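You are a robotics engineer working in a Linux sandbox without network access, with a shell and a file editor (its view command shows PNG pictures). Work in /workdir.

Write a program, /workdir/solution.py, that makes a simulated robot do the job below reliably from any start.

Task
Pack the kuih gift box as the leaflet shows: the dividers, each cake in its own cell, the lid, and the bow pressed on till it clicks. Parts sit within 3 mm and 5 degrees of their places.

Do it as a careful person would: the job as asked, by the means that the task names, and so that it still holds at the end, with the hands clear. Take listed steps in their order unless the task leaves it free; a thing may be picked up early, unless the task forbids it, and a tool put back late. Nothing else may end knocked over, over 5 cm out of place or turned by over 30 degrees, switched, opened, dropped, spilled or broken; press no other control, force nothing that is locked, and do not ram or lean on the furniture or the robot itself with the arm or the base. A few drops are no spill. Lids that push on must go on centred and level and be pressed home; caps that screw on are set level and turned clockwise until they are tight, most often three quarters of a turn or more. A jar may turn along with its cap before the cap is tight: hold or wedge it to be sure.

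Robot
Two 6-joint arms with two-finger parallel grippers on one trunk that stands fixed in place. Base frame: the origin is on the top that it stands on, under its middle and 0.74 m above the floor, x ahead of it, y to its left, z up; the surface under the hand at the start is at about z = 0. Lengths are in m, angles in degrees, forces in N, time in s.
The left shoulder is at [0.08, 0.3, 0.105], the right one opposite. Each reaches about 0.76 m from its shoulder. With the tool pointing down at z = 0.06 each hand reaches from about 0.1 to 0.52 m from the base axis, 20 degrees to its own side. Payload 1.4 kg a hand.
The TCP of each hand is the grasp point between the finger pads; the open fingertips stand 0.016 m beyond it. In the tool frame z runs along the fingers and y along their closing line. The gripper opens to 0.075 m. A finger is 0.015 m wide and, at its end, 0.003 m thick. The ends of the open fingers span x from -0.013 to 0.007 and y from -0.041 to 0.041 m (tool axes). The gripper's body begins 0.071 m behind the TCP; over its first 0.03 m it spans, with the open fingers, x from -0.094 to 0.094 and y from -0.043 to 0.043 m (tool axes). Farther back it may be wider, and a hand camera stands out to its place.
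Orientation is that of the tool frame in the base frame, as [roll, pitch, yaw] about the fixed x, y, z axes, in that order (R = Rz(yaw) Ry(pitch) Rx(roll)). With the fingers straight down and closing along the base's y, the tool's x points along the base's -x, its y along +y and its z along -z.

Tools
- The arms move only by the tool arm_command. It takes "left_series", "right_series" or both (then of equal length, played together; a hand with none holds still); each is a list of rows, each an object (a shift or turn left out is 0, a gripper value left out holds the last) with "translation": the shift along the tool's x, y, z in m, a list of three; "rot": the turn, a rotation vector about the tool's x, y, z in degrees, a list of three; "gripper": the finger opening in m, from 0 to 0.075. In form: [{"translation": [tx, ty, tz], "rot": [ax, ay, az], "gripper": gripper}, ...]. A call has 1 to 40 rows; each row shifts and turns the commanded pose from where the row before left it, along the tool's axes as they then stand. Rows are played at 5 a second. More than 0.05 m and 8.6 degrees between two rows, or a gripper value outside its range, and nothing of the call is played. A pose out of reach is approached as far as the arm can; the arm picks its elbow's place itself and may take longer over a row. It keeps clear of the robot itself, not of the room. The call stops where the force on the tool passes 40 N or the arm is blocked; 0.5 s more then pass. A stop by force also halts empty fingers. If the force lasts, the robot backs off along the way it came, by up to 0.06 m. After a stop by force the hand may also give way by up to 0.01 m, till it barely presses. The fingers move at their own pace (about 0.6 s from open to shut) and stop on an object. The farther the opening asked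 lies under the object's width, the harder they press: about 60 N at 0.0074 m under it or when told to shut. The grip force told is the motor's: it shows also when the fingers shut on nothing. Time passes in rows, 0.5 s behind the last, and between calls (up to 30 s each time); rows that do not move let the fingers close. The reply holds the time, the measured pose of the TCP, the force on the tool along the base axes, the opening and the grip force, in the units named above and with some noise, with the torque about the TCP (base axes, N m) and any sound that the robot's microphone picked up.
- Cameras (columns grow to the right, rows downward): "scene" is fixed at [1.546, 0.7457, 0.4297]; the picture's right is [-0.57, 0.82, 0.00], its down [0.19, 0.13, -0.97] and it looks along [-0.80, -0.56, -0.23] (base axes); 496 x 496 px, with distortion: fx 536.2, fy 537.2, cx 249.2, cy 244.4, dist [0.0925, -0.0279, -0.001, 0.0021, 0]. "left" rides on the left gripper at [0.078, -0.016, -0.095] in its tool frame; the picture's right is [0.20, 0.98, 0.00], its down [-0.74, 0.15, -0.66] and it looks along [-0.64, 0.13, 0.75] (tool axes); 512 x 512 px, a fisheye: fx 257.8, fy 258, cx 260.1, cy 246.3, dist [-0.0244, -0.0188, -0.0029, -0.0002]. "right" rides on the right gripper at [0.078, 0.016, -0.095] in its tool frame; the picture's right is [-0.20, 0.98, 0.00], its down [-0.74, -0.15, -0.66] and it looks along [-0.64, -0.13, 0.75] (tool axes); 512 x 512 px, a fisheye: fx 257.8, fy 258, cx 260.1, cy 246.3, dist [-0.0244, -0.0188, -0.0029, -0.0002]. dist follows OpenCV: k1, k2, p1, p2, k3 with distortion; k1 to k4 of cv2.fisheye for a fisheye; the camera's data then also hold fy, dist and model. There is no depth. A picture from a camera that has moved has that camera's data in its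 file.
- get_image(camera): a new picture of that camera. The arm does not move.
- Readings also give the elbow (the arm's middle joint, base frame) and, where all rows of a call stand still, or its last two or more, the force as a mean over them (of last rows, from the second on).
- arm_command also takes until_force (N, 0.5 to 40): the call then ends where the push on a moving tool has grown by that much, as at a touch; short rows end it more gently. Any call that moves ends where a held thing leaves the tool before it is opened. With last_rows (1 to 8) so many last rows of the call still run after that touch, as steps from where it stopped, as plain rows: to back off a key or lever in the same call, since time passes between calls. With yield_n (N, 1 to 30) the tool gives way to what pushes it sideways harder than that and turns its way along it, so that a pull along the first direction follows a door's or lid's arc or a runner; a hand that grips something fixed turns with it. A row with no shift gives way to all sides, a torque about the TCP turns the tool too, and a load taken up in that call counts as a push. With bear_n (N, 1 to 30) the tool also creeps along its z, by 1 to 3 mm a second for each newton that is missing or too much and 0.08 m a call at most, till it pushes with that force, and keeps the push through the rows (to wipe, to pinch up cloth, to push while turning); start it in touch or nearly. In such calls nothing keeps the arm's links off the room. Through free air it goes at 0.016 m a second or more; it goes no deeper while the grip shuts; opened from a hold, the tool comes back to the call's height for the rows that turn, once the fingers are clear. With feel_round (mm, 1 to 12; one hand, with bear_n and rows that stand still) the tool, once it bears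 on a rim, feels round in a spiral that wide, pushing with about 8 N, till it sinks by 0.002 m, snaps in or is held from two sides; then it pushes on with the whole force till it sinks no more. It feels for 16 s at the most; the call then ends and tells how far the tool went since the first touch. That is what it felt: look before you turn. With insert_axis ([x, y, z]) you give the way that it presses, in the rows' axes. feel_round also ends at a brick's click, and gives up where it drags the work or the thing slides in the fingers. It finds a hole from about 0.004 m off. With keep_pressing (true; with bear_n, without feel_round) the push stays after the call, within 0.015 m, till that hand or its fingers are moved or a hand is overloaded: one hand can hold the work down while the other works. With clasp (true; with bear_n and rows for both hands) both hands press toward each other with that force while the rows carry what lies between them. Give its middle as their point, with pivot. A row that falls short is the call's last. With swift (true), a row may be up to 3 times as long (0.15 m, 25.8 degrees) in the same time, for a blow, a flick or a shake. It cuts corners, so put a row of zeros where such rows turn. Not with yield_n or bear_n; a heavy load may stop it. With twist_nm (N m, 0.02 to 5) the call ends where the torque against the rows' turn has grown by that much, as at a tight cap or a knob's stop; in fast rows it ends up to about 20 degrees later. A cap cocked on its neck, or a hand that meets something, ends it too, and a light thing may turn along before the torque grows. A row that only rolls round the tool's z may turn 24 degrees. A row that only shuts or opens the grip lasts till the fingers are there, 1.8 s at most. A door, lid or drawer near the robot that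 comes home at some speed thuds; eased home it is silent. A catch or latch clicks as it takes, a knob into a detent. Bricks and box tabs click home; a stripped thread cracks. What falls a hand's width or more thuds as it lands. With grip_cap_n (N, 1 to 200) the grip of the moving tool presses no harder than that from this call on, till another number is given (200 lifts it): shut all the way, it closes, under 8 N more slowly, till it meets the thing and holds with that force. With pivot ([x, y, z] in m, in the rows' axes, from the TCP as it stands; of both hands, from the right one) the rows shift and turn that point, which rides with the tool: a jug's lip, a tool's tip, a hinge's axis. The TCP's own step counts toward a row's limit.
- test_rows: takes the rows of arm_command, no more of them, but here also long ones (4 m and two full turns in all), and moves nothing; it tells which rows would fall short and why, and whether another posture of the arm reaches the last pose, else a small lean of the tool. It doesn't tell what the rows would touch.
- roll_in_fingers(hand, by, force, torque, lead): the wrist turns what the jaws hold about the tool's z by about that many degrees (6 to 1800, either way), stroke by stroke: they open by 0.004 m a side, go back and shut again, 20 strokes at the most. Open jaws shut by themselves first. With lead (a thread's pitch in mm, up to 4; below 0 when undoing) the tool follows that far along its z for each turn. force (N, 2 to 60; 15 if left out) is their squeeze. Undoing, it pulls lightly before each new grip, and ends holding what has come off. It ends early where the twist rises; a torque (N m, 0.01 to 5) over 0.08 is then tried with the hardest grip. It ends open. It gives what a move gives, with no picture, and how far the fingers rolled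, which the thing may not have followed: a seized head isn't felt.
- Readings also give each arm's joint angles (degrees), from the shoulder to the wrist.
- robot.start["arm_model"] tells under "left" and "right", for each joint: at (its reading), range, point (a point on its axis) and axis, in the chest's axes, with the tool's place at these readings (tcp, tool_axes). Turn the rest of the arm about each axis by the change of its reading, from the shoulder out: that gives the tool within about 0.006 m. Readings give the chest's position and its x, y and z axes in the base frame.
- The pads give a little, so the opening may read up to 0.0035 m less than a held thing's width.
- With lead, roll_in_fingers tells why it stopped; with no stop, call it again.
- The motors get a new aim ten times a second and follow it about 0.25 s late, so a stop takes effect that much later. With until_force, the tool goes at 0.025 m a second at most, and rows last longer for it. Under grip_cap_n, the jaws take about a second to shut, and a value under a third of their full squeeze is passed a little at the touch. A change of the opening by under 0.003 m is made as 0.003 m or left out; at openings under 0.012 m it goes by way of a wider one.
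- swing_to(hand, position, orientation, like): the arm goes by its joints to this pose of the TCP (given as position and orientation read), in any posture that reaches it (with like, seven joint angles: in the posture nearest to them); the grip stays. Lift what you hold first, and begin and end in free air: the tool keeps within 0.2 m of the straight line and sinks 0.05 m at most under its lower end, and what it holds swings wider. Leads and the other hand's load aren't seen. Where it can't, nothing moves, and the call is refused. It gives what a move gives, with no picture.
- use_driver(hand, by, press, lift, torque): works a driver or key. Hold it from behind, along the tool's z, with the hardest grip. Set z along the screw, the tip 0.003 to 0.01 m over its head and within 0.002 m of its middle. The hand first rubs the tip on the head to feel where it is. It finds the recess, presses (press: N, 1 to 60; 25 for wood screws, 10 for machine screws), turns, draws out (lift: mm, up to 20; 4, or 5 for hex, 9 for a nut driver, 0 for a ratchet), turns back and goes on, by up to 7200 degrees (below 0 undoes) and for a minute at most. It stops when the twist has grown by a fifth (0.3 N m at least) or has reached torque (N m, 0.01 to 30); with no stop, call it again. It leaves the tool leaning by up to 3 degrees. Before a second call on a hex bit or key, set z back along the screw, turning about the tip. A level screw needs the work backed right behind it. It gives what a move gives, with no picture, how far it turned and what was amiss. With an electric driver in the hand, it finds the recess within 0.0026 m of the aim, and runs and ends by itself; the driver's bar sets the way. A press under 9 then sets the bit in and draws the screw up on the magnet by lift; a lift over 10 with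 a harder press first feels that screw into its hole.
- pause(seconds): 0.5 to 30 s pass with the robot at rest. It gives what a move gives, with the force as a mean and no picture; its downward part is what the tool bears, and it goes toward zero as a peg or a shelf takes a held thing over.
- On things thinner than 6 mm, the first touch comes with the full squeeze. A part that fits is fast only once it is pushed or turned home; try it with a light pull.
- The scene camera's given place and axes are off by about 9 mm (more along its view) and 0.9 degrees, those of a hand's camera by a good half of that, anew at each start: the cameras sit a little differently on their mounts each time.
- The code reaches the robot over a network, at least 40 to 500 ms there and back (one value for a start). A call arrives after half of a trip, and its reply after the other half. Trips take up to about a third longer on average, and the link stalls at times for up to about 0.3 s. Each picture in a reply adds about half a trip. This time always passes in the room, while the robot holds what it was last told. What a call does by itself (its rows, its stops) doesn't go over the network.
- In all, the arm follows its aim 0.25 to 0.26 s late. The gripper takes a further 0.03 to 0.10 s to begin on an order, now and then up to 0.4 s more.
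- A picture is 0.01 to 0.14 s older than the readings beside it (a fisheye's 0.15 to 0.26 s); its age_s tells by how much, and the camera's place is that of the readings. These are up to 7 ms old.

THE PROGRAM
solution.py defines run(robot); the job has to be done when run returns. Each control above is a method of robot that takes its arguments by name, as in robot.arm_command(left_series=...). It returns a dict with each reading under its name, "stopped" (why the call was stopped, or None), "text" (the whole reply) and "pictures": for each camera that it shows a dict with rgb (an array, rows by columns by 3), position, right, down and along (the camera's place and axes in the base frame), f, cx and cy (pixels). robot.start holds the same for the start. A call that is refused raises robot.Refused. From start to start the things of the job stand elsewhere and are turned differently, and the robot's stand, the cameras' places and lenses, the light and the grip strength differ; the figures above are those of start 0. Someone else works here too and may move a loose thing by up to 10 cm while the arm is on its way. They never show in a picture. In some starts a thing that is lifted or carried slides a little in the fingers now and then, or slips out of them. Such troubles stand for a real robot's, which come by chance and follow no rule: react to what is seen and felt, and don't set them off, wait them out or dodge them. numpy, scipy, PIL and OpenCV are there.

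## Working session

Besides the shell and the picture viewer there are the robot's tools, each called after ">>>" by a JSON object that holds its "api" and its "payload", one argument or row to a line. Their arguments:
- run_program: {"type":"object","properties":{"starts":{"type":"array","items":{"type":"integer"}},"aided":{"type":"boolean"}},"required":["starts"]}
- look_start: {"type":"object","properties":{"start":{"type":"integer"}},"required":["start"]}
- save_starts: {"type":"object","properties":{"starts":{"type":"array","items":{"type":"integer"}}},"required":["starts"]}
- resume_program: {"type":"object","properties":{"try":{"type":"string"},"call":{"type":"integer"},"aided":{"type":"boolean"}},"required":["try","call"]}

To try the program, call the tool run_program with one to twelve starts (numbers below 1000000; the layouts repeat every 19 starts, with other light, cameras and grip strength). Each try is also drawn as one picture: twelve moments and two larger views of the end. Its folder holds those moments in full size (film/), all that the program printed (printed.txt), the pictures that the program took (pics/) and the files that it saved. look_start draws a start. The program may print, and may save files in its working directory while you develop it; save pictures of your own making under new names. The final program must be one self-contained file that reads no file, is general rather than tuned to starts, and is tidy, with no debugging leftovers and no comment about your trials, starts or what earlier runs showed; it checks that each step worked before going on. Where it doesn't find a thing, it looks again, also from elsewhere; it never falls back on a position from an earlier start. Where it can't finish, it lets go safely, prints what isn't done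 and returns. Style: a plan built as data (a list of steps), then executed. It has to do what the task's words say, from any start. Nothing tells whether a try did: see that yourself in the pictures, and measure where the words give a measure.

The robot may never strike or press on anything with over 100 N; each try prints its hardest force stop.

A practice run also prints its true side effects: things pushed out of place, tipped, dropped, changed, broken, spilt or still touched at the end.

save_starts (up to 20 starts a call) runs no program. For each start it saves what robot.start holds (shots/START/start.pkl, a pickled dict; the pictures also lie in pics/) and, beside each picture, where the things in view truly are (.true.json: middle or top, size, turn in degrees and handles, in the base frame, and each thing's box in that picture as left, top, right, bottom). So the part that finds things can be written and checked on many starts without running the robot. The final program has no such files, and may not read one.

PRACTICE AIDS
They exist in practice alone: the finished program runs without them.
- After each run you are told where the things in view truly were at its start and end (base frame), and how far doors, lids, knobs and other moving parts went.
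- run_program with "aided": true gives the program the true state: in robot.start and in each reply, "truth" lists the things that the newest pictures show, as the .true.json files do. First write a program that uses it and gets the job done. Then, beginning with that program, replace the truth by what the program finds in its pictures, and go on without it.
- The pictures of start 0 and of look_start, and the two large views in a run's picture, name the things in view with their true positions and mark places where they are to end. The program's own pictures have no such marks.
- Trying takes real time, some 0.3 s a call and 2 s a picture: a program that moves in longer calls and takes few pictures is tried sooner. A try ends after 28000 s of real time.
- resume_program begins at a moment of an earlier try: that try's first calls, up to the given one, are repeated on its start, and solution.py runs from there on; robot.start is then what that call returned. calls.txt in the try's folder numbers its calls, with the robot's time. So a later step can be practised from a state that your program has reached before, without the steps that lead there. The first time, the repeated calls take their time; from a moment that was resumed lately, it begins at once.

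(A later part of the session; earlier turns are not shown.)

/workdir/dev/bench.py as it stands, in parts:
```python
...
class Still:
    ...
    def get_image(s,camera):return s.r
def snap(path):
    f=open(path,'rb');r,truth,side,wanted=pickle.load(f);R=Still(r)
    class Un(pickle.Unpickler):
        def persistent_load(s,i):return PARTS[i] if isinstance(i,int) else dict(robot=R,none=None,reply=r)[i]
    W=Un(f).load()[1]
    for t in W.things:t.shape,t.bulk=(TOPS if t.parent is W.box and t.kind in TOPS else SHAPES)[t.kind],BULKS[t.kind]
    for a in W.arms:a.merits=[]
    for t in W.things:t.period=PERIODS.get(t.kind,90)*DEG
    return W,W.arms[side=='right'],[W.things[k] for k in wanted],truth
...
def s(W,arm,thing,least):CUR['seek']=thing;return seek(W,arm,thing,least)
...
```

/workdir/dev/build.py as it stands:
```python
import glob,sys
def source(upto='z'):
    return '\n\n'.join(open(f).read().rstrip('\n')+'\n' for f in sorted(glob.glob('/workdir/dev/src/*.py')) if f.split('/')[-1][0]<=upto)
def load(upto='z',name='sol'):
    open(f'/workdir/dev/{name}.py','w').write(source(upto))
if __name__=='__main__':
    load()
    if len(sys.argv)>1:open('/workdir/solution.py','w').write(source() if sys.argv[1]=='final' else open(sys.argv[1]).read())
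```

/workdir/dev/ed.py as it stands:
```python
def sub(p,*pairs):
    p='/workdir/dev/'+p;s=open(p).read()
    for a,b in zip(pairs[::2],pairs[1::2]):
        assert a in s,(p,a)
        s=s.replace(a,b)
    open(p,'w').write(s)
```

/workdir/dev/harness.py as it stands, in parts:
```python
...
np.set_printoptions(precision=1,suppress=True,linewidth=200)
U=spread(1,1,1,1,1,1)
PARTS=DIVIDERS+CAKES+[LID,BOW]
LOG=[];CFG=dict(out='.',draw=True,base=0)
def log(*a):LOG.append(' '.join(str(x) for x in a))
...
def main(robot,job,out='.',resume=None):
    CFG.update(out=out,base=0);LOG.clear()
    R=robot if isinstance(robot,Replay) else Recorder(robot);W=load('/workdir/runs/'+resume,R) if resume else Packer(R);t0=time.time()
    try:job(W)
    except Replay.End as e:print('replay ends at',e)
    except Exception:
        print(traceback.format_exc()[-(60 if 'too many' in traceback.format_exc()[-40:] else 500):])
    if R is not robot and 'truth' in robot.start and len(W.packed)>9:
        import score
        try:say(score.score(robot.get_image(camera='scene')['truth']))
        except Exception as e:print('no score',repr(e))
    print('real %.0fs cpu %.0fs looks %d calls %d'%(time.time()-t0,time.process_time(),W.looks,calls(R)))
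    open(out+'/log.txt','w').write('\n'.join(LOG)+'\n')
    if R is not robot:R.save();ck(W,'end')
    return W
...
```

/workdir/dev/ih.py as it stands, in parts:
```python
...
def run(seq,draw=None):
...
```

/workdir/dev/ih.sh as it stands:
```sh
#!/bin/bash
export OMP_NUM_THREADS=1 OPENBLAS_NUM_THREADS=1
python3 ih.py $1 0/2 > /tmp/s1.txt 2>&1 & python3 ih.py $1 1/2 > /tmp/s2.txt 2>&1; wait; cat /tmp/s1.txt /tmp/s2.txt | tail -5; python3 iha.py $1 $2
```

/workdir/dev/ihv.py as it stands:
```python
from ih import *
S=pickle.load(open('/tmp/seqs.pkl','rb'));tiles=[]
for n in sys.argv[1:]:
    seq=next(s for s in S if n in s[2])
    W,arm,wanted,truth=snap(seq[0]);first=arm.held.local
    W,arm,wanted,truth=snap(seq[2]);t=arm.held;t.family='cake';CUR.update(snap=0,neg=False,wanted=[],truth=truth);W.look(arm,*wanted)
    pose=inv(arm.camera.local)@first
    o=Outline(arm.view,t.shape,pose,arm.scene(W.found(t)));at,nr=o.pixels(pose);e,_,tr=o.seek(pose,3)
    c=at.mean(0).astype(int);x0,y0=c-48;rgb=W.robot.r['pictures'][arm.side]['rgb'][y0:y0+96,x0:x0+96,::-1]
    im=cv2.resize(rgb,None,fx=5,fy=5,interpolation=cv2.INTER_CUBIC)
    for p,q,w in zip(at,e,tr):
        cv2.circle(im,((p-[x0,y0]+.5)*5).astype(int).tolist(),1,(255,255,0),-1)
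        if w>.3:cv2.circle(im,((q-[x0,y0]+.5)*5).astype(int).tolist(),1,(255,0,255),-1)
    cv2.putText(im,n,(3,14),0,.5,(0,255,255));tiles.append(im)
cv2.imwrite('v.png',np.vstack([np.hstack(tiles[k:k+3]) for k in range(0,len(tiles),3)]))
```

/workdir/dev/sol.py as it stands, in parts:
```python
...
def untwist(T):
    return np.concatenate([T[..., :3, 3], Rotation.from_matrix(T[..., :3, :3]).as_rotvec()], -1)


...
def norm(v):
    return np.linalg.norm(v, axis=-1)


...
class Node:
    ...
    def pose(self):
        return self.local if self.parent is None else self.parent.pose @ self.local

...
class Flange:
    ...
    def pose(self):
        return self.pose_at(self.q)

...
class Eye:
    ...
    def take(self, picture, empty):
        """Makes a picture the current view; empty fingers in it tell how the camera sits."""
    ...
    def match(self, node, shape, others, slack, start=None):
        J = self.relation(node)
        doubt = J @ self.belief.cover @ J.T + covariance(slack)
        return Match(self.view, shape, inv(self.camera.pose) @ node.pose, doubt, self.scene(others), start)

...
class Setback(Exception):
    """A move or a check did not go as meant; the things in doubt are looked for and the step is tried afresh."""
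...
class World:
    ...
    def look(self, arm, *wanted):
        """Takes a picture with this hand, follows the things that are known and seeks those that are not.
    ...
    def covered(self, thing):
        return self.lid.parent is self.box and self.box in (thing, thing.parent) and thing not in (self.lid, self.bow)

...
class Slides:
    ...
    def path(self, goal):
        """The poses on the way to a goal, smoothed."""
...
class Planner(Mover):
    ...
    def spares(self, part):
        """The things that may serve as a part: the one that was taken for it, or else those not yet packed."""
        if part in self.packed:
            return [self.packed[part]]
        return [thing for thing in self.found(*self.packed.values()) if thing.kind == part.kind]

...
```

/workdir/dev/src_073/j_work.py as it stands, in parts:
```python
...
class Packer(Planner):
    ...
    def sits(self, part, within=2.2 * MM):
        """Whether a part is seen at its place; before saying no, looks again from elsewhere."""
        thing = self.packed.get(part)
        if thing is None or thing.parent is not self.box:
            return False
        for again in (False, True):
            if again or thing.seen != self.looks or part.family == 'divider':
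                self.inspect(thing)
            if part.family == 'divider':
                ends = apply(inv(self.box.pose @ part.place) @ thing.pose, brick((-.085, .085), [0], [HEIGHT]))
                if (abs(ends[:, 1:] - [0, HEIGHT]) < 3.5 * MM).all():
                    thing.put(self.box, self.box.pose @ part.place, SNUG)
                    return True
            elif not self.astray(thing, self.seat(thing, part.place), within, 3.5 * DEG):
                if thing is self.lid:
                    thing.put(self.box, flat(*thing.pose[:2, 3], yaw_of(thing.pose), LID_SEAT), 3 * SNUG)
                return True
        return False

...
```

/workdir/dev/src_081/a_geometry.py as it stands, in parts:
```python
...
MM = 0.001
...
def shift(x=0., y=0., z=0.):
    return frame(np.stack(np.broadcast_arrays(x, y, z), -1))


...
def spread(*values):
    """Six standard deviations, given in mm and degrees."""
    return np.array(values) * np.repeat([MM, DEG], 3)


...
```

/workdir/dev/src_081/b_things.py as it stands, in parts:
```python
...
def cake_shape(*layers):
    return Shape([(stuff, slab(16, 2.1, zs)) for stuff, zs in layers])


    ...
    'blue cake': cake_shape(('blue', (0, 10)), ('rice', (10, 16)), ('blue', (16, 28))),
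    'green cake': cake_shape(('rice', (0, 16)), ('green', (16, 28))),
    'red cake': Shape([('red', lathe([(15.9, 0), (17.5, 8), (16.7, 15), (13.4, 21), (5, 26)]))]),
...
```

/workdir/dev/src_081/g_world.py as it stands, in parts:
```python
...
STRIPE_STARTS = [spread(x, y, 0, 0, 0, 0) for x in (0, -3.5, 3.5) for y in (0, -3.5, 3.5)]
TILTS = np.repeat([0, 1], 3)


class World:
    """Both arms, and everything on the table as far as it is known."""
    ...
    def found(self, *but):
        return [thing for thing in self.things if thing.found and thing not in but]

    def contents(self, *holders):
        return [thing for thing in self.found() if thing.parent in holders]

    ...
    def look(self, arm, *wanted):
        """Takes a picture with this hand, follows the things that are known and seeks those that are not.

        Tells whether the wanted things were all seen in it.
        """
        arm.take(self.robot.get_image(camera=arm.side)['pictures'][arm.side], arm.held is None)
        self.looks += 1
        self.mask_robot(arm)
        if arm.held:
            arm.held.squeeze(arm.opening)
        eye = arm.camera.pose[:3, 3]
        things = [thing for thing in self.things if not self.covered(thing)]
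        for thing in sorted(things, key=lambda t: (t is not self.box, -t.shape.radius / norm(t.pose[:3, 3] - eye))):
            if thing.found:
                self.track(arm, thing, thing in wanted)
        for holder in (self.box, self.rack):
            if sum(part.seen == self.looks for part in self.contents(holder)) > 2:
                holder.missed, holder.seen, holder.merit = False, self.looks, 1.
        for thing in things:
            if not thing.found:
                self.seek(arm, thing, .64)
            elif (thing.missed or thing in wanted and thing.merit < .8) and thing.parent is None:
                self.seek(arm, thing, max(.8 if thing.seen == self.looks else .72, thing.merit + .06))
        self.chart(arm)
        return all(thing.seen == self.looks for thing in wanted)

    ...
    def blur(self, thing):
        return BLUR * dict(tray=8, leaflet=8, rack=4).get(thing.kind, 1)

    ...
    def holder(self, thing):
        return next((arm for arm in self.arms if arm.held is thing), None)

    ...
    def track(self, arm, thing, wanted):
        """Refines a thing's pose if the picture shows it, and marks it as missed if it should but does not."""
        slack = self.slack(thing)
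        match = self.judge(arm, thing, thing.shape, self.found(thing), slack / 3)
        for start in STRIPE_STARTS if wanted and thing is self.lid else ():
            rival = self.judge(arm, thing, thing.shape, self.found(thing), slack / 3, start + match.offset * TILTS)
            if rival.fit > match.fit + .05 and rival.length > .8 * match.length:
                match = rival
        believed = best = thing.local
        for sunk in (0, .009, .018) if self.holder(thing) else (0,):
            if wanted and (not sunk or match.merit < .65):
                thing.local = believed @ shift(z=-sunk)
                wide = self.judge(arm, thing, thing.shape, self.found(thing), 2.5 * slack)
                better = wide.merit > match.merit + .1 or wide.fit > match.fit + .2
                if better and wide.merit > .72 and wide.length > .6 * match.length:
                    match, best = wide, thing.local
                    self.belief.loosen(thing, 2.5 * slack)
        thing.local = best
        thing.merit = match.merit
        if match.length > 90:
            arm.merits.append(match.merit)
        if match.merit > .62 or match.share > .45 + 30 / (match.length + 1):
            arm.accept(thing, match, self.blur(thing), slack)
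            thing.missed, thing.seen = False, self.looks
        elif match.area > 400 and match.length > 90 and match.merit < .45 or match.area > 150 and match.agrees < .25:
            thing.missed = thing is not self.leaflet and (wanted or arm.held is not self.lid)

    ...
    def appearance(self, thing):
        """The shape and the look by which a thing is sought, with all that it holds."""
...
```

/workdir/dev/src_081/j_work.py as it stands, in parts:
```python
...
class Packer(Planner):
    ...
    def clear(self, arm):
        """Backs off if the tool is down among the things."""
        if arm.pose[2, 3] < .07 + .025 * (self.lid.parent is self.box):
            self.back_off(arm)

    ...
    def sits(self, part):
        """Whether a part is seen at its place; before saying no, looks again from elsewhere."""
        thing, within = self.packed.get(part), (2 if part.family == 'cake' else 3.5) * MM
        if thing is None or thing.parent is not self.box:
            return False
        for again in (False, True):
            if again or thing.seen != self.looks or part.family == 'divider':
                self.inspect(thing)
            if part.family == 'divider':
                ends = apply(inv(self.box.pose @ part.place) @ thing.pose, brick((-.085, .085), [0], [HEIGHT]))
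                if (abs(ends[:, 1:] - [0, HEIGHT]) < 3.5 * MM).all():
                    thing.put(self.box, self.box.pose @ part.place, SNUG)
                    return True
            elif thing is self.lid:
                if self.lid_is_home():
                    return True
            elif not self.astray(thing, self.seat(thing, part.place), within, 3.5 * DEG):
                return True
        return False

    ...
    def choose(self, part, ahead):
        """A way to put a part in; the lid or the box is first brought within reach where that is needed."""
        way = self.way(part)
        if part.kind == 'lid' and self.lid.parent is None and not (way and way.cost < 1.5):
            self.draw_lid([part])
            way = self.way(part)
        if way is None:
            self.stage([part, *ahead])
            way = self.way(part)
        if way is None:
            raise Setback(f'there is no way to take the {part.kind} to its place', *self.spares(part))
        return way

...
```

View /workdir/dev/v.png

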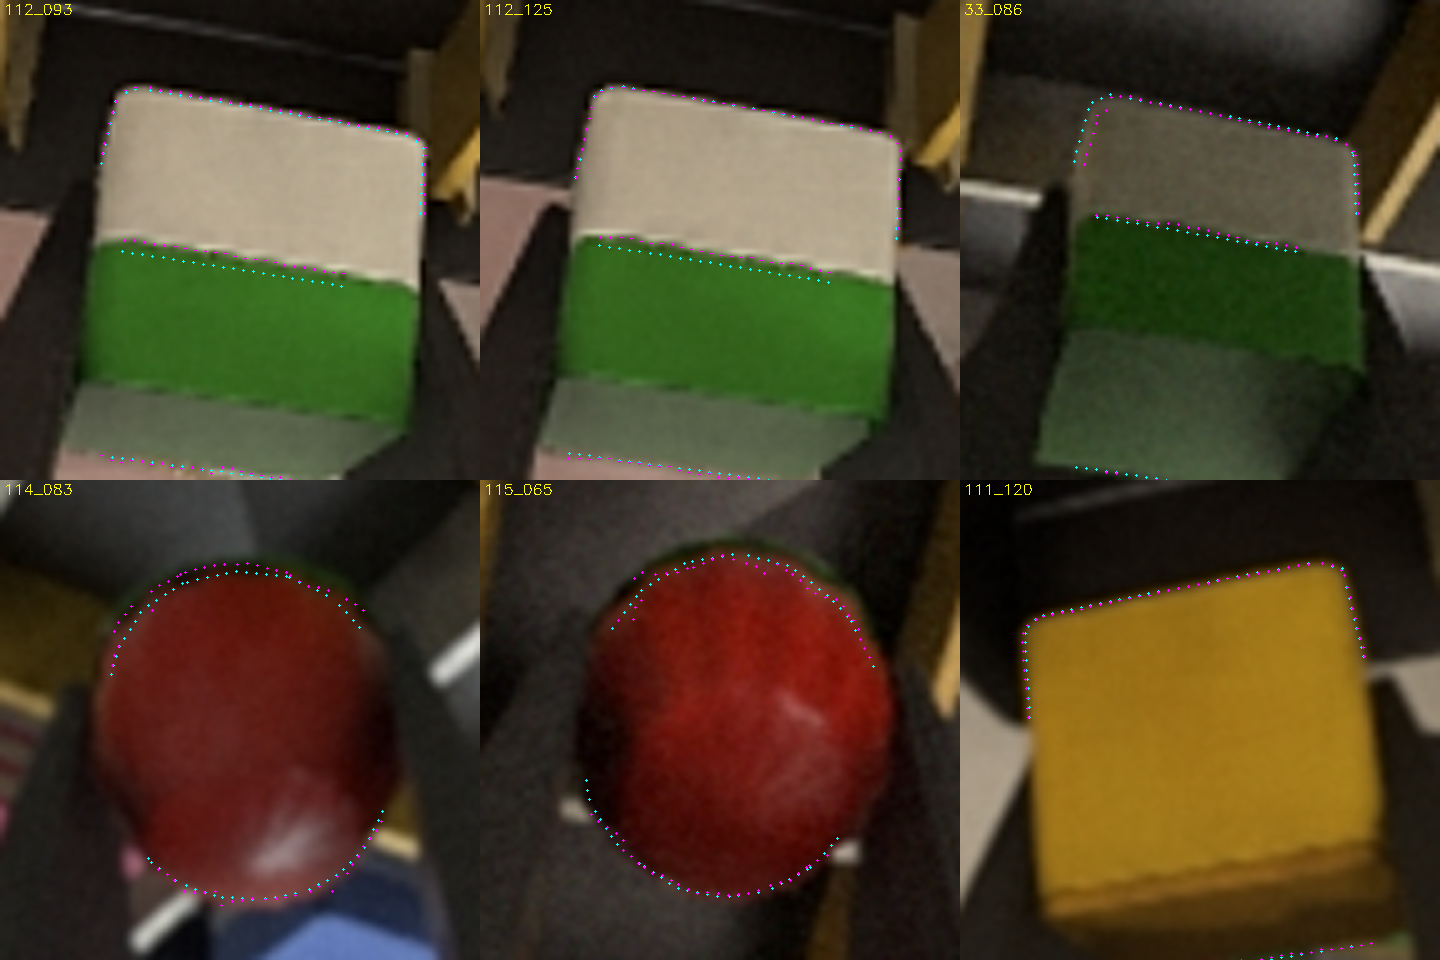

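```bash
cd /workdir/dev; python3 - <<'E'
from ed import sub
sub('src/b_things.py',"cake_shape(('rice', (0, 16)), ('green', (16, 28)))","cake_shape(('rice', (0, 15.3)), ('green', (15.3, 28)))")
sub('src/g_world.py',"""        return BLUR * dict(tray=8, leaflet=8, rack=4).get(thing.kind, 1)""","""        if self.holder(thing) and thing.family == 'cake':
            return BLUR * [4, 1, 4, 10, 10, 4]
        return BLUR * dict(tray=8, leaflet=8, rack=4).get(thing.kind, 1)""")
E
sed -i 's/BLUR \* \[4, 1, 4, 10, 10, 4\]/BLUR * 5/' src/g_world.py; python3 build.py; ./ih.sh i2 2.0
```

```text
blue    0 n13 prior [ 0.2 -0.   0.1] [0.6 0.4 1.4] est [0.6 0.  0.1] [0.6 0.4 0.9] turn 0.6 0.2 merit 0.91
blue   25 n10 prior [-0.2 -0.3  0.3] [0.8 0.5 1.4] est [ 0.  -0.3  0.1] [0.8 0.5 0.8] turn 0.5 0.3 merit 0.91
green   0 n21 prior [ 0.  -0.1  0.1] [0.6 0.7 2.4] est [ 0.1 -0.1 -0. ] [0.5 0.7 1.4] turn 0.1 0.3 merit 0.92
green  25 n10 prior [0.8 0.2 0.2] [1.1 0.4 0.7] est [0.8 0.2 0.2] [0.5 0.4 0.5] turn -0.7 0.5 merit 0.93
pink    0 n18 prior [ 0.4 -0.3  0.1] [0.6 0.6 1.5] est [ 0.5 -0.3 -0. ] [0.5 0.6 0.7] turn 0.3 0.2 merit 0.84
pink   25 n 5 prior [ 0.1 -0.3  0.2] [0.6 0.8 1.6] est [ 0.1 -0.3  0.4] [0.7 0.8 1. ] turn 0.0 0.5 merit 0.85
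red     0 n10 prior [ 0.7 -0.4 -0.5] [0.5 0.4 0.8] est [ 0.3 -0.4  0.3] [1.3 0.4 1.1] turn -0.1 0.6 merit 0.84
red    25 n 3 prior [-0.1  0.3  0.4] [0.6 0.1 0.5] est [-0.2  0.3  0.9] [0.6 0.1 0.3] turn -0.0 0.1 merit 0.81
yellow  0 n20 prior [ 0.3  0.1 -0. ] [0.9 0.5 1.6] est [ 0.5  0.1 -0.2] [0.9 0.5 0.9] turn 0.3 0.4 merit 0.91
yellow 25 n 5 prior [ 0.4 -0.1  1.2] [12.2  3.8  0.9] est [-0.1 -0.1  0.5] [12.2  3.8  1.2] turn 1.0 0.2 merit 0.93
rms prior [2.94, 1.02, 1.77] est [2.93, 1.02, 1.08]
071_start28_067 pink 12 [0.6 0.8 3.4] [0.6 0.8 1.9] [ 0.   0.8 -0. ] 0.71
071_start31_089 green 12 [ 0.4 -0.7  4.8] [-0.3 -0.7  2.3] [-0.   0.8 -0. ] 0.94
071_start31_101 blue 12 [-0.1 -0.   3.9] [-0.2 -0.   2.3] [ 0.   0.4 -0. ] 0.92
071_start33_062 yellow 20 [ 1.8  0.6 -0.1] [ 2.   0.6 -0.1] [-0.  0.  0.] 0.89
071_start33_086 green 20 [ 0.8 -1.8  2.2] [ 1.  -1.8  2.2] [-0.  0.  0.] 0.88
071_start33_093 green 20 [ 1.4 -0.3  8.3] [ 0.1 -0.3  4.6] [ 0.  -0.5  0. ] 0.94
071_start34_101 blue 20 [-0.2  0.8  3.2] [0.2 0.8 2.5] [-0.   0.3  0. ] 0.88
071_start36_112 yellow 20 [-1.4  0.3  4.3] [-1.7  0.3  2. ] [ 0.   1.6 -0. ] 0.94
081_start110_100 green 35 [-2.5 -0.2 -0.1] [-0.4 -0.2 -0.2] [-0.  -0.3 -0. ] 0.91
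081_start111_120 yellow 35 [ 0.8 -1.1  3.2] [ 0.8 -1.1  3.2] [-0.   1.1 -0. ] 0.94
081_start112_137 pink 35 [-1.  -0.3  3.6] [-0.7 -0.3  0.7] [-0.   1.2  0. ] 0.77
081_start112_143 yellow 35 [30.3  9.2  1.2] [30.2  9.2  1.5] [ 0.   0.4 -0. ] 0.93
081_start113_079 green 20 [ 0.  -1.2  4.9] [-0.2 -1.2  2.3] [ 0.   0.1 -0. ] 0.94
081_start114_083 red 12 [ 0.4 -0.7  0.4] [-2.6 -0.6  2.8] [ 0.  -0.3 -0.1] 0.82
081_start114_103 green 20 [-0.6  0.   3. ] [-0.4  0.1  1.3] [ 0.  -0.1 -0. ] 0.89
081_start115_047 yellow 12 [ 2.3 -0.2  5.2] [ 1.3 -0.2  2.3] [-0.   0.9  0. ] 0.90
081_start115_065 red 8 [ 0.  -0.7 -1. ] [-2.2 -1.1  2. ] [ 0.3  1.6 -0.2] 0.83
081_start115_083 blue 28 [-0.9 -0.3  4.5] [-1.3 -0.3  2.5] [-0.  -0.3  0. ] 0.88
081_start115_089 pink 12 [0.9 0.5 5.4] [0.7 0.4 0.1] [-0.1  0.5  0.1] 0.89
```

```bash
cd /workdir/dev; python3 - <<'E'
from ed import sub
sub('src/g_world.py',"""        if self.holder(thing) and thing.family == 'cake':
            return BLUR * 5
""","")
E
python3 build.py; cat > t.py <<'E'
from ih import *
S=pickle.load(open('/tmp/seqs.pkl','rb'))
oj=World.judge
def judge(W,arm,node,shape,others,slack,start=None):
    m=oj(W,arm,node,shape,others,slack,start)
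    if node is arm.held:print(' judge','sh %.2f cr %.2f ag %.2f len %d merit %.2f'%(m.share,m.crisp,m.agrees,m.length,m.merit),m.offset/U)
    return m
World.judge=judge
oa=Eye.accept
def accept(a,node,m,*x):
    p=node.local;oa(a,node,m,*x)
    if node is a.held:print('ACCEPT surprise %.0f'%m.surprise,untwist(inv(p)@node.local)/U)
Eye.accept=accept
for n in sys.argv[1:]:print(n);run(next(s for s in S if n in s[2]))
E
python3 t.py 115_065 114_083; sed -i 's/W,arm,wanted,truth=snap(seq\[2\])/W,arm,wanted,truth=snap(seq[int(os.environ.get("J",2))])/' ihv.py; python3 - <<'E'
import pickle
R=sum((pickle.load(open(f'/tmp/i2_{a}.pkl','rb')) for a in (0,1)),[])
print([(r['snap'][9:],int(r['tilt']),round(r['est'][0]-r['prior'][0],1).item()) for r in R if 'red' in r['kind']])
E
```

```text
115_065
 judge sh 0.51 cr 0.97 ag 1.15 len 136 merit 0.89 [-0.   0.6  0.6  0.2  0.   0. ]
 judge sh 0.77 cr 1.00 ag 1.12 len 136 merit 0.90 [-0.9  2.5  3.2  1.3  0.4  0.1]
ACCEPT surprise 1 [-0.8  2.5  3.2  1.2  0.4  0.1]
 judge sh 0.68 cr 0.90 ag 1.13 len 136 merit 0.85 [-0.2  0.  -0.2 -0.1  0.1  0.1]
 judge sh 0.79 cr 0.86 ag 1.13 len 138 merit 0.84 [-0.6 -0.2 -0.5  0.2  0.3  0.1]
ACCEPT surprise 0 [-0.2  0.  -0.1 -0.   0.1  0.1]
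 judge sh 0.68 cr 0.93 ag 1.13 len 134 merit 0.86 [-0.2  0.1  0.   0.   0.1  0. ]
 judge sh 0.80 cr 0.86 ag 1.13 len 132 merit 0.85 [-0.7  0.2  0.3  0.3  0.3  0.1]
ACCEPT surprise 0 [-0.1  0.   0.1  0.   0.1  0. ]
114_083
 judge sh 0.42 cr 0.87 ag 1.10 len 124 merit 0.84 [ 1.1 -0.3  0.2  0.   0.   0. ]
 judge sh 0.75 cr 0.95 ag 1.07 len 126 merit 0.88 [ 2.8 -0.9  2.1  0.1  0.3  0. ]
ACCEPT surprise 2 [ 2.8 -0.9  2.1  0.1  0.3  0. ]
 judge sh 0.63 cr 0.91 ag 1.05 len 130 merit 0.85 [ 0.1 -0.   0.6  0.   0.1  0. ]
 judge sh 0.63 cr 0.86 ag 1.05 len 128 merit 0.83 [ 0.2 -0.   0.7  0.   0.1 -0. ]
ACCEPT surprise 0 [ 0.  -0.   0.3  0.   0.1  0. ]
 judge sh 0.74 cr 0.84 ag 1.04 len 128 merit 0.82 [ 0.2 -0.   0.  -0.  -0.2  0. ]
 judge sh 0.76 cr 0.86 ag 1.04 len 128 merit 0.83 [ 0.4 -0.1  0.1 -0.  -0.3  0.1]
ACCEPT surprise 0 [ 0.2 -0.   0.1 -0.  -0.2  0. ]
[('31_083', 11, -0.6), ('33_080', 11, -0.3), ('36_082', 11, -0.4), ('111_090', 28, -0.0), ('112_073', 19, 0.2), ('113_067', 20, -0.6), ('114_091', 34, -0.1), ('28_079', 11, -0.2), ('32_085', 11, -0.4), ('34_107', 27, -0.0), ('110_088', 20, 0.2), ('114_083', 11, -3.0), ('115_065', 7, -2.2)]
```

```bash
cd /workdir/dev; python3 - <<'E'
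from ed import sub
sub('src/g_world.py',"wide.fit > match.fit + .2\n","wide.fit > match.fit + .2 and thing.family != 'cake'\n")
E
python3 build.py; ./ih.sh i3 2.0
```

```text
blue    0 n13 prior [ 0.2 -0.   0.1] [0.6 0.4 1.4] est [0.6 0.  0.1] [0.6 0.4 0.7] turn 0.6 0.2 merit 0.91
blue   25 n10 prior [-0.2 -0.3  0.3] [0.8 0.5 1.4] est [-0.  -0.3  0.1] [0.8 0.5 0.4] turn 0.6 0.4 merit 0.91
green   0 n21 prior [ 0.  -0.1  0.1] [0.6 0.7 2.4] est [ 0.1 -0.1 -0.2] [0.5 0.7 0.8] turn 0.1 0.5 merit 0.92
green  25 n10 prior [0.8 0.2 0.2] [1.1 0.4 0.7] est [0.8 0.2 0.1] [0.4 0.5 0.4] turn -0.7 0.5 merit 0.93
pink    0 n18 prior [ 0.4 -0.3  0.1] [0.6 0.6 1.5] est [ 0.5 -0.3 -0. ] [0.5 0.5 1.3] turn 0.3 0.2 merit 0.84
pink   25 n 5 prior [ 0.1 -0.3  0.2] [0.6 0.8 1.6] est [ 0.1 -0.3  0.4] [0.8 0.8 1. ] turn 0.4 0.6 merit 0.85
red     0 n10 prior [ 0.7 -0.4 -0.5] [0.5 0.4 0.8] est [ 0.1 -0.4  0. ] [0.8 0.4 0.8] turn -0.2 0.2 merit 0.85
red    25 n 3 prior [-0.1  0.3  0.4] [0.6 0.1 0.5] est [-0.2  0.3  1. ] [0.6 0.1 0.2] turn -0.1 0.1 merit 0.82
yellow  0 n20 prior [ 0.3  0.1 -0. ] [0.9 0.5 1.5] est [ 0.5  0.1 -0.1] [0.9 0.5 0.7] turn 0.5 0.3 merit 0.91
yellow 25 n 5 prior [ 0.4 -0.1  1.2] [12.2  3.8  0.9] est [-0.1 -0.1  0.4] [12.1  3.8  1.2] turn 1.0 0.2 merit 0.93
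rms prior [2.94, 1.02, 1.76] est [2.9, 1.02, 0.91]
071_start28_067 pink 12 [0.6 0.8 3.4] [0.6 0.8 1.6] [ 0.   0.7 -0. ] 0.70
071_start31_089 green 12 [ 0.4 -0.7  4.8] [-0.4 -0.6  0.9] [-0.   0.8 -0. ] 0.92
071_start31_101 blue 12 [-0.1 -0.   3.8] [-0.2  0.   2. ] [-0.   0.4 -0. ] 0.92
071_start33_062 yellow 20 [ 1.8  0.6 -0.1] [ 2.   0.7 -0.1] [-0.   0.2  0. ] 0.88
071_start33_086 green 20 [ 0.9 -1.8  2.1] [ 1.1 -1.7  2.1] [-0.   0.1  0. ] 0.89
071_start33_093 green 20 [ 1.4 -0.3  8.3] [ 0.1 -0.2  0.9] [ 0.1 -1.8  0.2] 0.93
071_start34_101 blue 20 [-0.2  0.8  3.2] [0.3 1.  0.8] [-0.   0.2  0. ] 0.89
071_start36_112 yellow 20 [-1.4  0.3  4.3] [-1.5  0.2  0.3] [-0.   1.1 -0.1] 0.94
081_start110_100 green 35 [-2.5 -0.2 -0.1] [-0.  -0.2 -0.3] [-0.  -0.3 -0. ] 0.90
081_start111_120 yellow 35 [ 0.8 -1.1  3.2] [ 0.8 -1.2  3.2] [ 0.   1.1 -0. ] 0.94
081_start112_137 pink 35 [-1.  -0.3  3.6] [-0.7 -0.3  0.2] [-0.   1.2  0. ] 0.78
081_start112_143 yellow 35 [30.3  9.2  1.2] [30.   9.1  1.5] [ 0.   0.5 -0. ] 0.94
081_start113_079 green 20 [-0.  -1.2  4.9] [-0.2 -1.1  0.4] [ 0.   0.1 -0. ] 0.94
081_start114_103 green 20 [-0.6  0.   3. ] [-0.3  0.2 -0.3] [ 0.  -0.4 -0. ] 0.89
081_start115_047 yellow 12 [ 2.2 -0.2  5. ] [ 1.1 -0.2  1.8] [0.  0.9 0. ] 0.94
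081_start115_083 blue 28 [-1.  -0.3  4.5] [-1.2 -0.3  0.8] [-0.  -0.8 -0. ] 0.86
081_start115_089 pink 12 [0.9 0.5 5.4] [1.2 0.4 4.7] [ 0.   0.6 -0. ] 0.84
```

```bash
cd /workdir/dev; cat > ic.py <<'E'
"""ic.py: how well a cake is measured in its cell at the look after letting go, against the truth."""
from bench import *
res=[]
for p in sorted(glob.glob('/workdir/snap/0[78]1*.pkl')):
    W,arm,wanted,truth=snap(p);t=wanted[0]
    if 'cake' not in t.kind or t.parent is not W.box or arm.held is not None or W.box not in wanted:continue
    if len(sys.argv)>1 and sys.argv[1] not in t.kind:continue
    for x in W.things:x.family=x.kind.split()[-1]
    before=t.local;CUR.update(snap=0,neg=False,wanted=[],truth=truth);W.look(arm,*wanted)
    box=[x for x in truth if x['name']=='gift box'];c=[np.array(x['centre'])-box[0]['centre'] for x in truth if 'cake' in x['name'] and t.kind.split()[0] in x['name']] if box else []
    if not c:continue
    y=arm.pose[:3,1]*[1,1,0];y/=norm(y);A=np.array([np.cross(y,[0,0,1]),y])*1e3;out=[]
    for L in (before,t.local):
        est=(W.box.pose@L-W.box.pose)[:3,3];out+=list(A@min([est-x for x in c],key=norm))
    res.append((t.kind,os.path.basename(p)[:-4],np.array(out)))
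for k in sorted({r[0] for r in res}):
    E=np.array([r[2] for r in res if r[0]==k]);print(k,len(E),np.median(E,0).round(2).tolist(),E.std(0).round(2).tolist())
for r in res:
    if norm(r[2][2:])>1.5:print(*r)
E
time python3 ic.py
```

```text
blue cake 23 [0.11, -0.15, 0.45, -0.05] [0.9, 0.66, 0.72, 0.53]
green cake 31 [1.16, -0.04, 0.38, 0.03] [2.08, 0.86, 0.5, 0.51]
pink cake 23 [0.24, -0.03, 0.46, -0.17] [0.74, 0.63, 0.54, 0.61]
red cake 13 [-0.5, -0.17, -0.04, -0.25] [1.43, 0.66, 0.51, 0.63]
yellow cake 24 [0.38, 0.04, 0.52, 0.08] [0.93, 0.71, 0.79, 0.49]
yellow cake 071_start28_062 [ 1.5 -0.7  1.7 -0. ]
pink cake 071_start28_068 [2.  0.1 1.8 0.2]
yellow cake 071_start33_063 [2.5 0.2 2.2 0.7]
pink cake 071_start33_069 [ 1.8 -0.4  1.5  0.4]
blue cake 071_start33_100 [-1.7 -0.4 -1.4 -1.2]
pink cake 071_start34_096 [-0.2  0.   1.6 -0.6]
yellow cake 081_start113_098 [0.9 1.4 1.2 1.3]
real	1m12.539s
user	1m9.053s
sys	0m1.535s
```

```bash
cd /workdir/dev; head -32 src/a_geometry.py; python3 - <<'E'
from ed import sub
sub('src/g_world.py','''        arm.take(self.robot.get_image(''','''        time.sleep(PICTURE_AGE)
        arm.take(self.robot.get_image(''')
sub('src/g_world.py','''TILTS = np.repeat([0, 1], 3)
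''','''TILTS = np.repeat([0, 1], 3)
PICTURE_AGE = .3        # a picture shows the past: the arm has to be at rest for so long before it (s)
''')
sub('src/g_world.py','''        believed = best = thing.local
        for sunk in (0, .009, .018) if self.holder(thing) else (0,):
            if wanted and (not sunk or match.merit < .65):
                thing.local = believed @ shift(z=-sunk)
                wide = self.judge(arm, thing, thing.shape, self.found(thing), 2.5 * slack)
''','''        believed = best = thing.local
        for sunk in (0, .009, .018) if self.holder(thing) else (0,):
            if wanted and (not sunk or match.merit < .65):
                thing.local = believed @ shift(z=-sunk)
                whole = self.appearance(thing)[0] if self.contents(thing) else thing.shape
                wide = self.judge(arm, thing, whole, self.found(thing, *self.contents(thing)), 2.5 * slack)
''')
sub('src/j_work.py','''        thing, within = self.packed.get(part), (2 if part.family == 'cake' else 3.5) * MM
''','''        thing = self.packed.get(part)
        within = (min(1.6 + .2 * self.setbacks, 2.2) if part.family == 'cake' else 3.5) * MM
''')
sub('src/j_work.py','''            raise Setback(f'there is no way to take the {part.kind} to its place', *self.spares(part))''','''            under = self.lid if part.kind == 'bow' else self.box
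            raise Setback(f'there is no way to take the {part.kind} to its place', *self.spares(part), under)''')
E
grep -n "def laden" -A14 src/a_geometry.py
```

```text
"""Packs the kuih gift box as its leaflet shows: four dividers, nine cakes, the lid and the bow.

The hand cameras find each thing by its colours and match its outline to a model. All matches go into one Kalman
filter, which also learns how the arms and the cameras truly stand. What lies out of easy reach is first drawn
nearer, and the box is slid to where the hands can work in it. Every step is checked by sight and by feel, and is
taken up afresh after a setback. The plan is at the end of the file.
"""
import contextlib
import functools
import itertools
from dataclasses import dataclass
from typing import Callable

import cv2
import numpy as np
from scipy.sparse import csr_matrix
from scipy.sparse.csgraph import dijkstra
from scipy.spatial import ConvexHull, cKDTree
from scipy.spatial.transform import Rotation

MM = 0.001
DEG = np.pi / 180


# ---------------------------------------------------------------- rigid motions

def frame(p=(0, 0, 0), R=np.eye(3)):
    """The 4 x 4 pose with origin p and axes R; either may be a stack."""
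    p, R = np.asarray(p, float), np.asarray(R, float)
    T = np.zeros(np.broadcast_shapes(p.shape[:-1], R.shape[:-2]) + (4, 4))
    T[..., :3, :3], T[..., :3, 3], T[..., 3, 3] = R, p, 1
    return T
165:    def laden(self, load):
166-        """The shape together with a load of others: (shape, pose)."""
167-        return Shape(self.solids + [(stuff, apply(pose, np.array(corners) * MM) / MM, *rest)
168-                                    for shape, pose in load for stuff, corners, *rest in shape.solids])
169-
170-    @functools.cached_property
171-    def balls(self):
172-        """Small balls strung along the shape's edges."""
173-        points = np.concatenate([np.linspace(a, b, int(norm(b - a) / .015) + 2) for a, b in self.edges[:, :2]])
174-        points = points[np.unique((points / .008).round(), axis=0, return_index=True)[1]]
175-        return np.insert(points, 3, MM, 1)
176-
177-
178-def carry(T, balls):
179-    centres = apply(T, balls[:, :3])
```

```bash
cd /workdir/dev; python3 - <<'E'
from ed import sub
sub('src/a_geometry.py','import itertools\n','import itertools\nimport time\n')
sub('src/j_work.py',"""            under = self.lid if part.kind == 'bow' else self.box
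""","""            under = self.lid if self.covered(self.box) else self.box
""")
sub('harness.py',"U=spread(1,1,1,1,1,1)\n","U=spread(1,1,1,1,1,1)\nAGE=sol.PICTURE_AGE;sol.PICTURE_AGE=0\n")
sub('harness.py',"    CFG.update(out=out,base=0);LOG.clear()\n","    CFG.update(out=out,base=0);LOG.clear();sol.PICTURE_AGE=0 if isinstance(robot,Replay) else AGE\n")
E
python3 build.py; python3 tl.py 081_start112 18 142 | head -4 | cut -c1-170; cat lp.sh lp.py | head -60; cat xf.py
```

```text
 judge box sh 0.12 cr 0.20 ag 0.62 len 870 area 11336 merit 0.29 [ 0.6  0.3 -0.1  0.  -0.   0.1]
 judge box sh 0.18 cr 0.38 ag 0.79 len 2570 area 39691 merit 0.45 [-1.1 11.  -0.6  0.1 -0.1  0.1]
 judge leaflet sh 0.00 cr 0.00 ag 0.00 len 0 area 0 merit 0.00 [0. 0. 0. 0. 0. 0.]
 judge yellow divider sh 0.00 cr 0.49 ag 0.18 len 230 area 692 merit 0.29 [ 0. -0.  0.  0.  0.  0.]
#!/bin/bash
export OMP_NUM_THREADS=1 OPENBLAS_NUM_THREADS=1
python3 build.py; [ -e /tmp/snaps${1:-4}.pkl ] || python3 lp.py 9999/2 $1; python3 lp.py 0/2 $1 & python3 lp.py 1/2 $1; wait
python3 - <<'F'
import pickle,numpy as np
np.set_printoptions(precision=1,suppress=True)
o=sum([pickle.load(open(f'/tmp/lp_{k}.pkl','rb')) for k in(0,1)],[])
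for w in('free','held','box'):
    X=np.array([x[2:] for x in o if x[1]==w])
    if len(X):print(w,len(X),'median',np.median(X,0),'>1.5mm',(X>1.5).sum(0),'>3',(X>3).sum(0))
print(' '.join('%s:%.1f'%(x[0].replace('start',''),x[2]) for x in sorted(o) if x[2]>2.5))
F
"""lp.py PART/PARTS [thing index]: shifts the belief about the lid by some mm and sees whether a look brings it back."""
from bench import *
K=int(sys.argv[2]) if len(sys.argv)>2 else 4;a,b=map(int,sys.argv[1].split('/'));cache=f'/tmp/snaps{K}.pkl'
if not os.path.exists(cache):pickle.dump([p for p in sorted(glob.glob('/workdir/snap/*.pkl')) if K in pickle.load(open(p,'rb'))[3]],open(cache,'wb'))
L=pickle.load(open(cache,'rb'));out=[];L=L[::max(len(L)//200,1)]
for p in L[a::b]:
    rng=np.random.default_rng(zlib.crc32(p.encode()));rel=[]
    for d in(0,.0025,.004,.006):
        W,arm,wanted,truth=snap(p);t=W.things[K];an=rng.uniform(0,7);t.local=t.local@shift(d*np.cos(an),d*np.sin(an));before=inv(arm.camera.pose)@t.pose
        CUR.update(snap='',neg=False,wanted=[],truth=truth);W.things=[x for x in W.things];W.look(arm,*wanted);rel.append(inv(arm.camera.pose)@t.pose)
        if not d:first=before
    out.append((os.path.basename(p)[:-4],where(W,t),norm((rel[0]-first)[:3,3])*1e3,*[norm((r-rel[0])[:3,3])*1e3 for r in rel[1:]]))
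pickle.dump(out,open(f'/tmp/lp_{a}.pkl','wb'))
import sys;sys.path.insert(0,'/workdir/dev')
from harness import *
def job(W):
    try:steps(W,range(len(PLAN)));print('ALL DONE')
    except Setback as e:print('GAVE UP',e);ck(W,'fail')
    W.let_go()
def run(robot):main(robot,job)
```

```bash
cd /workdir/dev; sed -i 's/^    for t in W.things:t.period=PERIODS.get(t.kind,90)\*DEG$/    for t in W.things:t.period=PERIODS.get(t.kind,90)*DEG;t.family=t.kind.split()[-1]/' bench.py; rm -f /tmp/snaps0.pkl; sed -i 's/L\[::max(len(L)\/\/200,1)\]/L[::max(len(L)\/\/int(os.environ.get("N",200)),1)]/' lp.py; time N=100 ./lp.sh 0
```

```text
free 108 median [0.6 0.4 0.2 0.2] >1.5mm [13  9 11  7] >3 [1 0 4 5]
071_34_011:12.0
real	2m46.326s
user	4m50.829s
sys	0m13.643s
```

```bash
cd /workdir/dev; python3 build.py xf.py; cp -r src src_082
```

```text
(no output)
```

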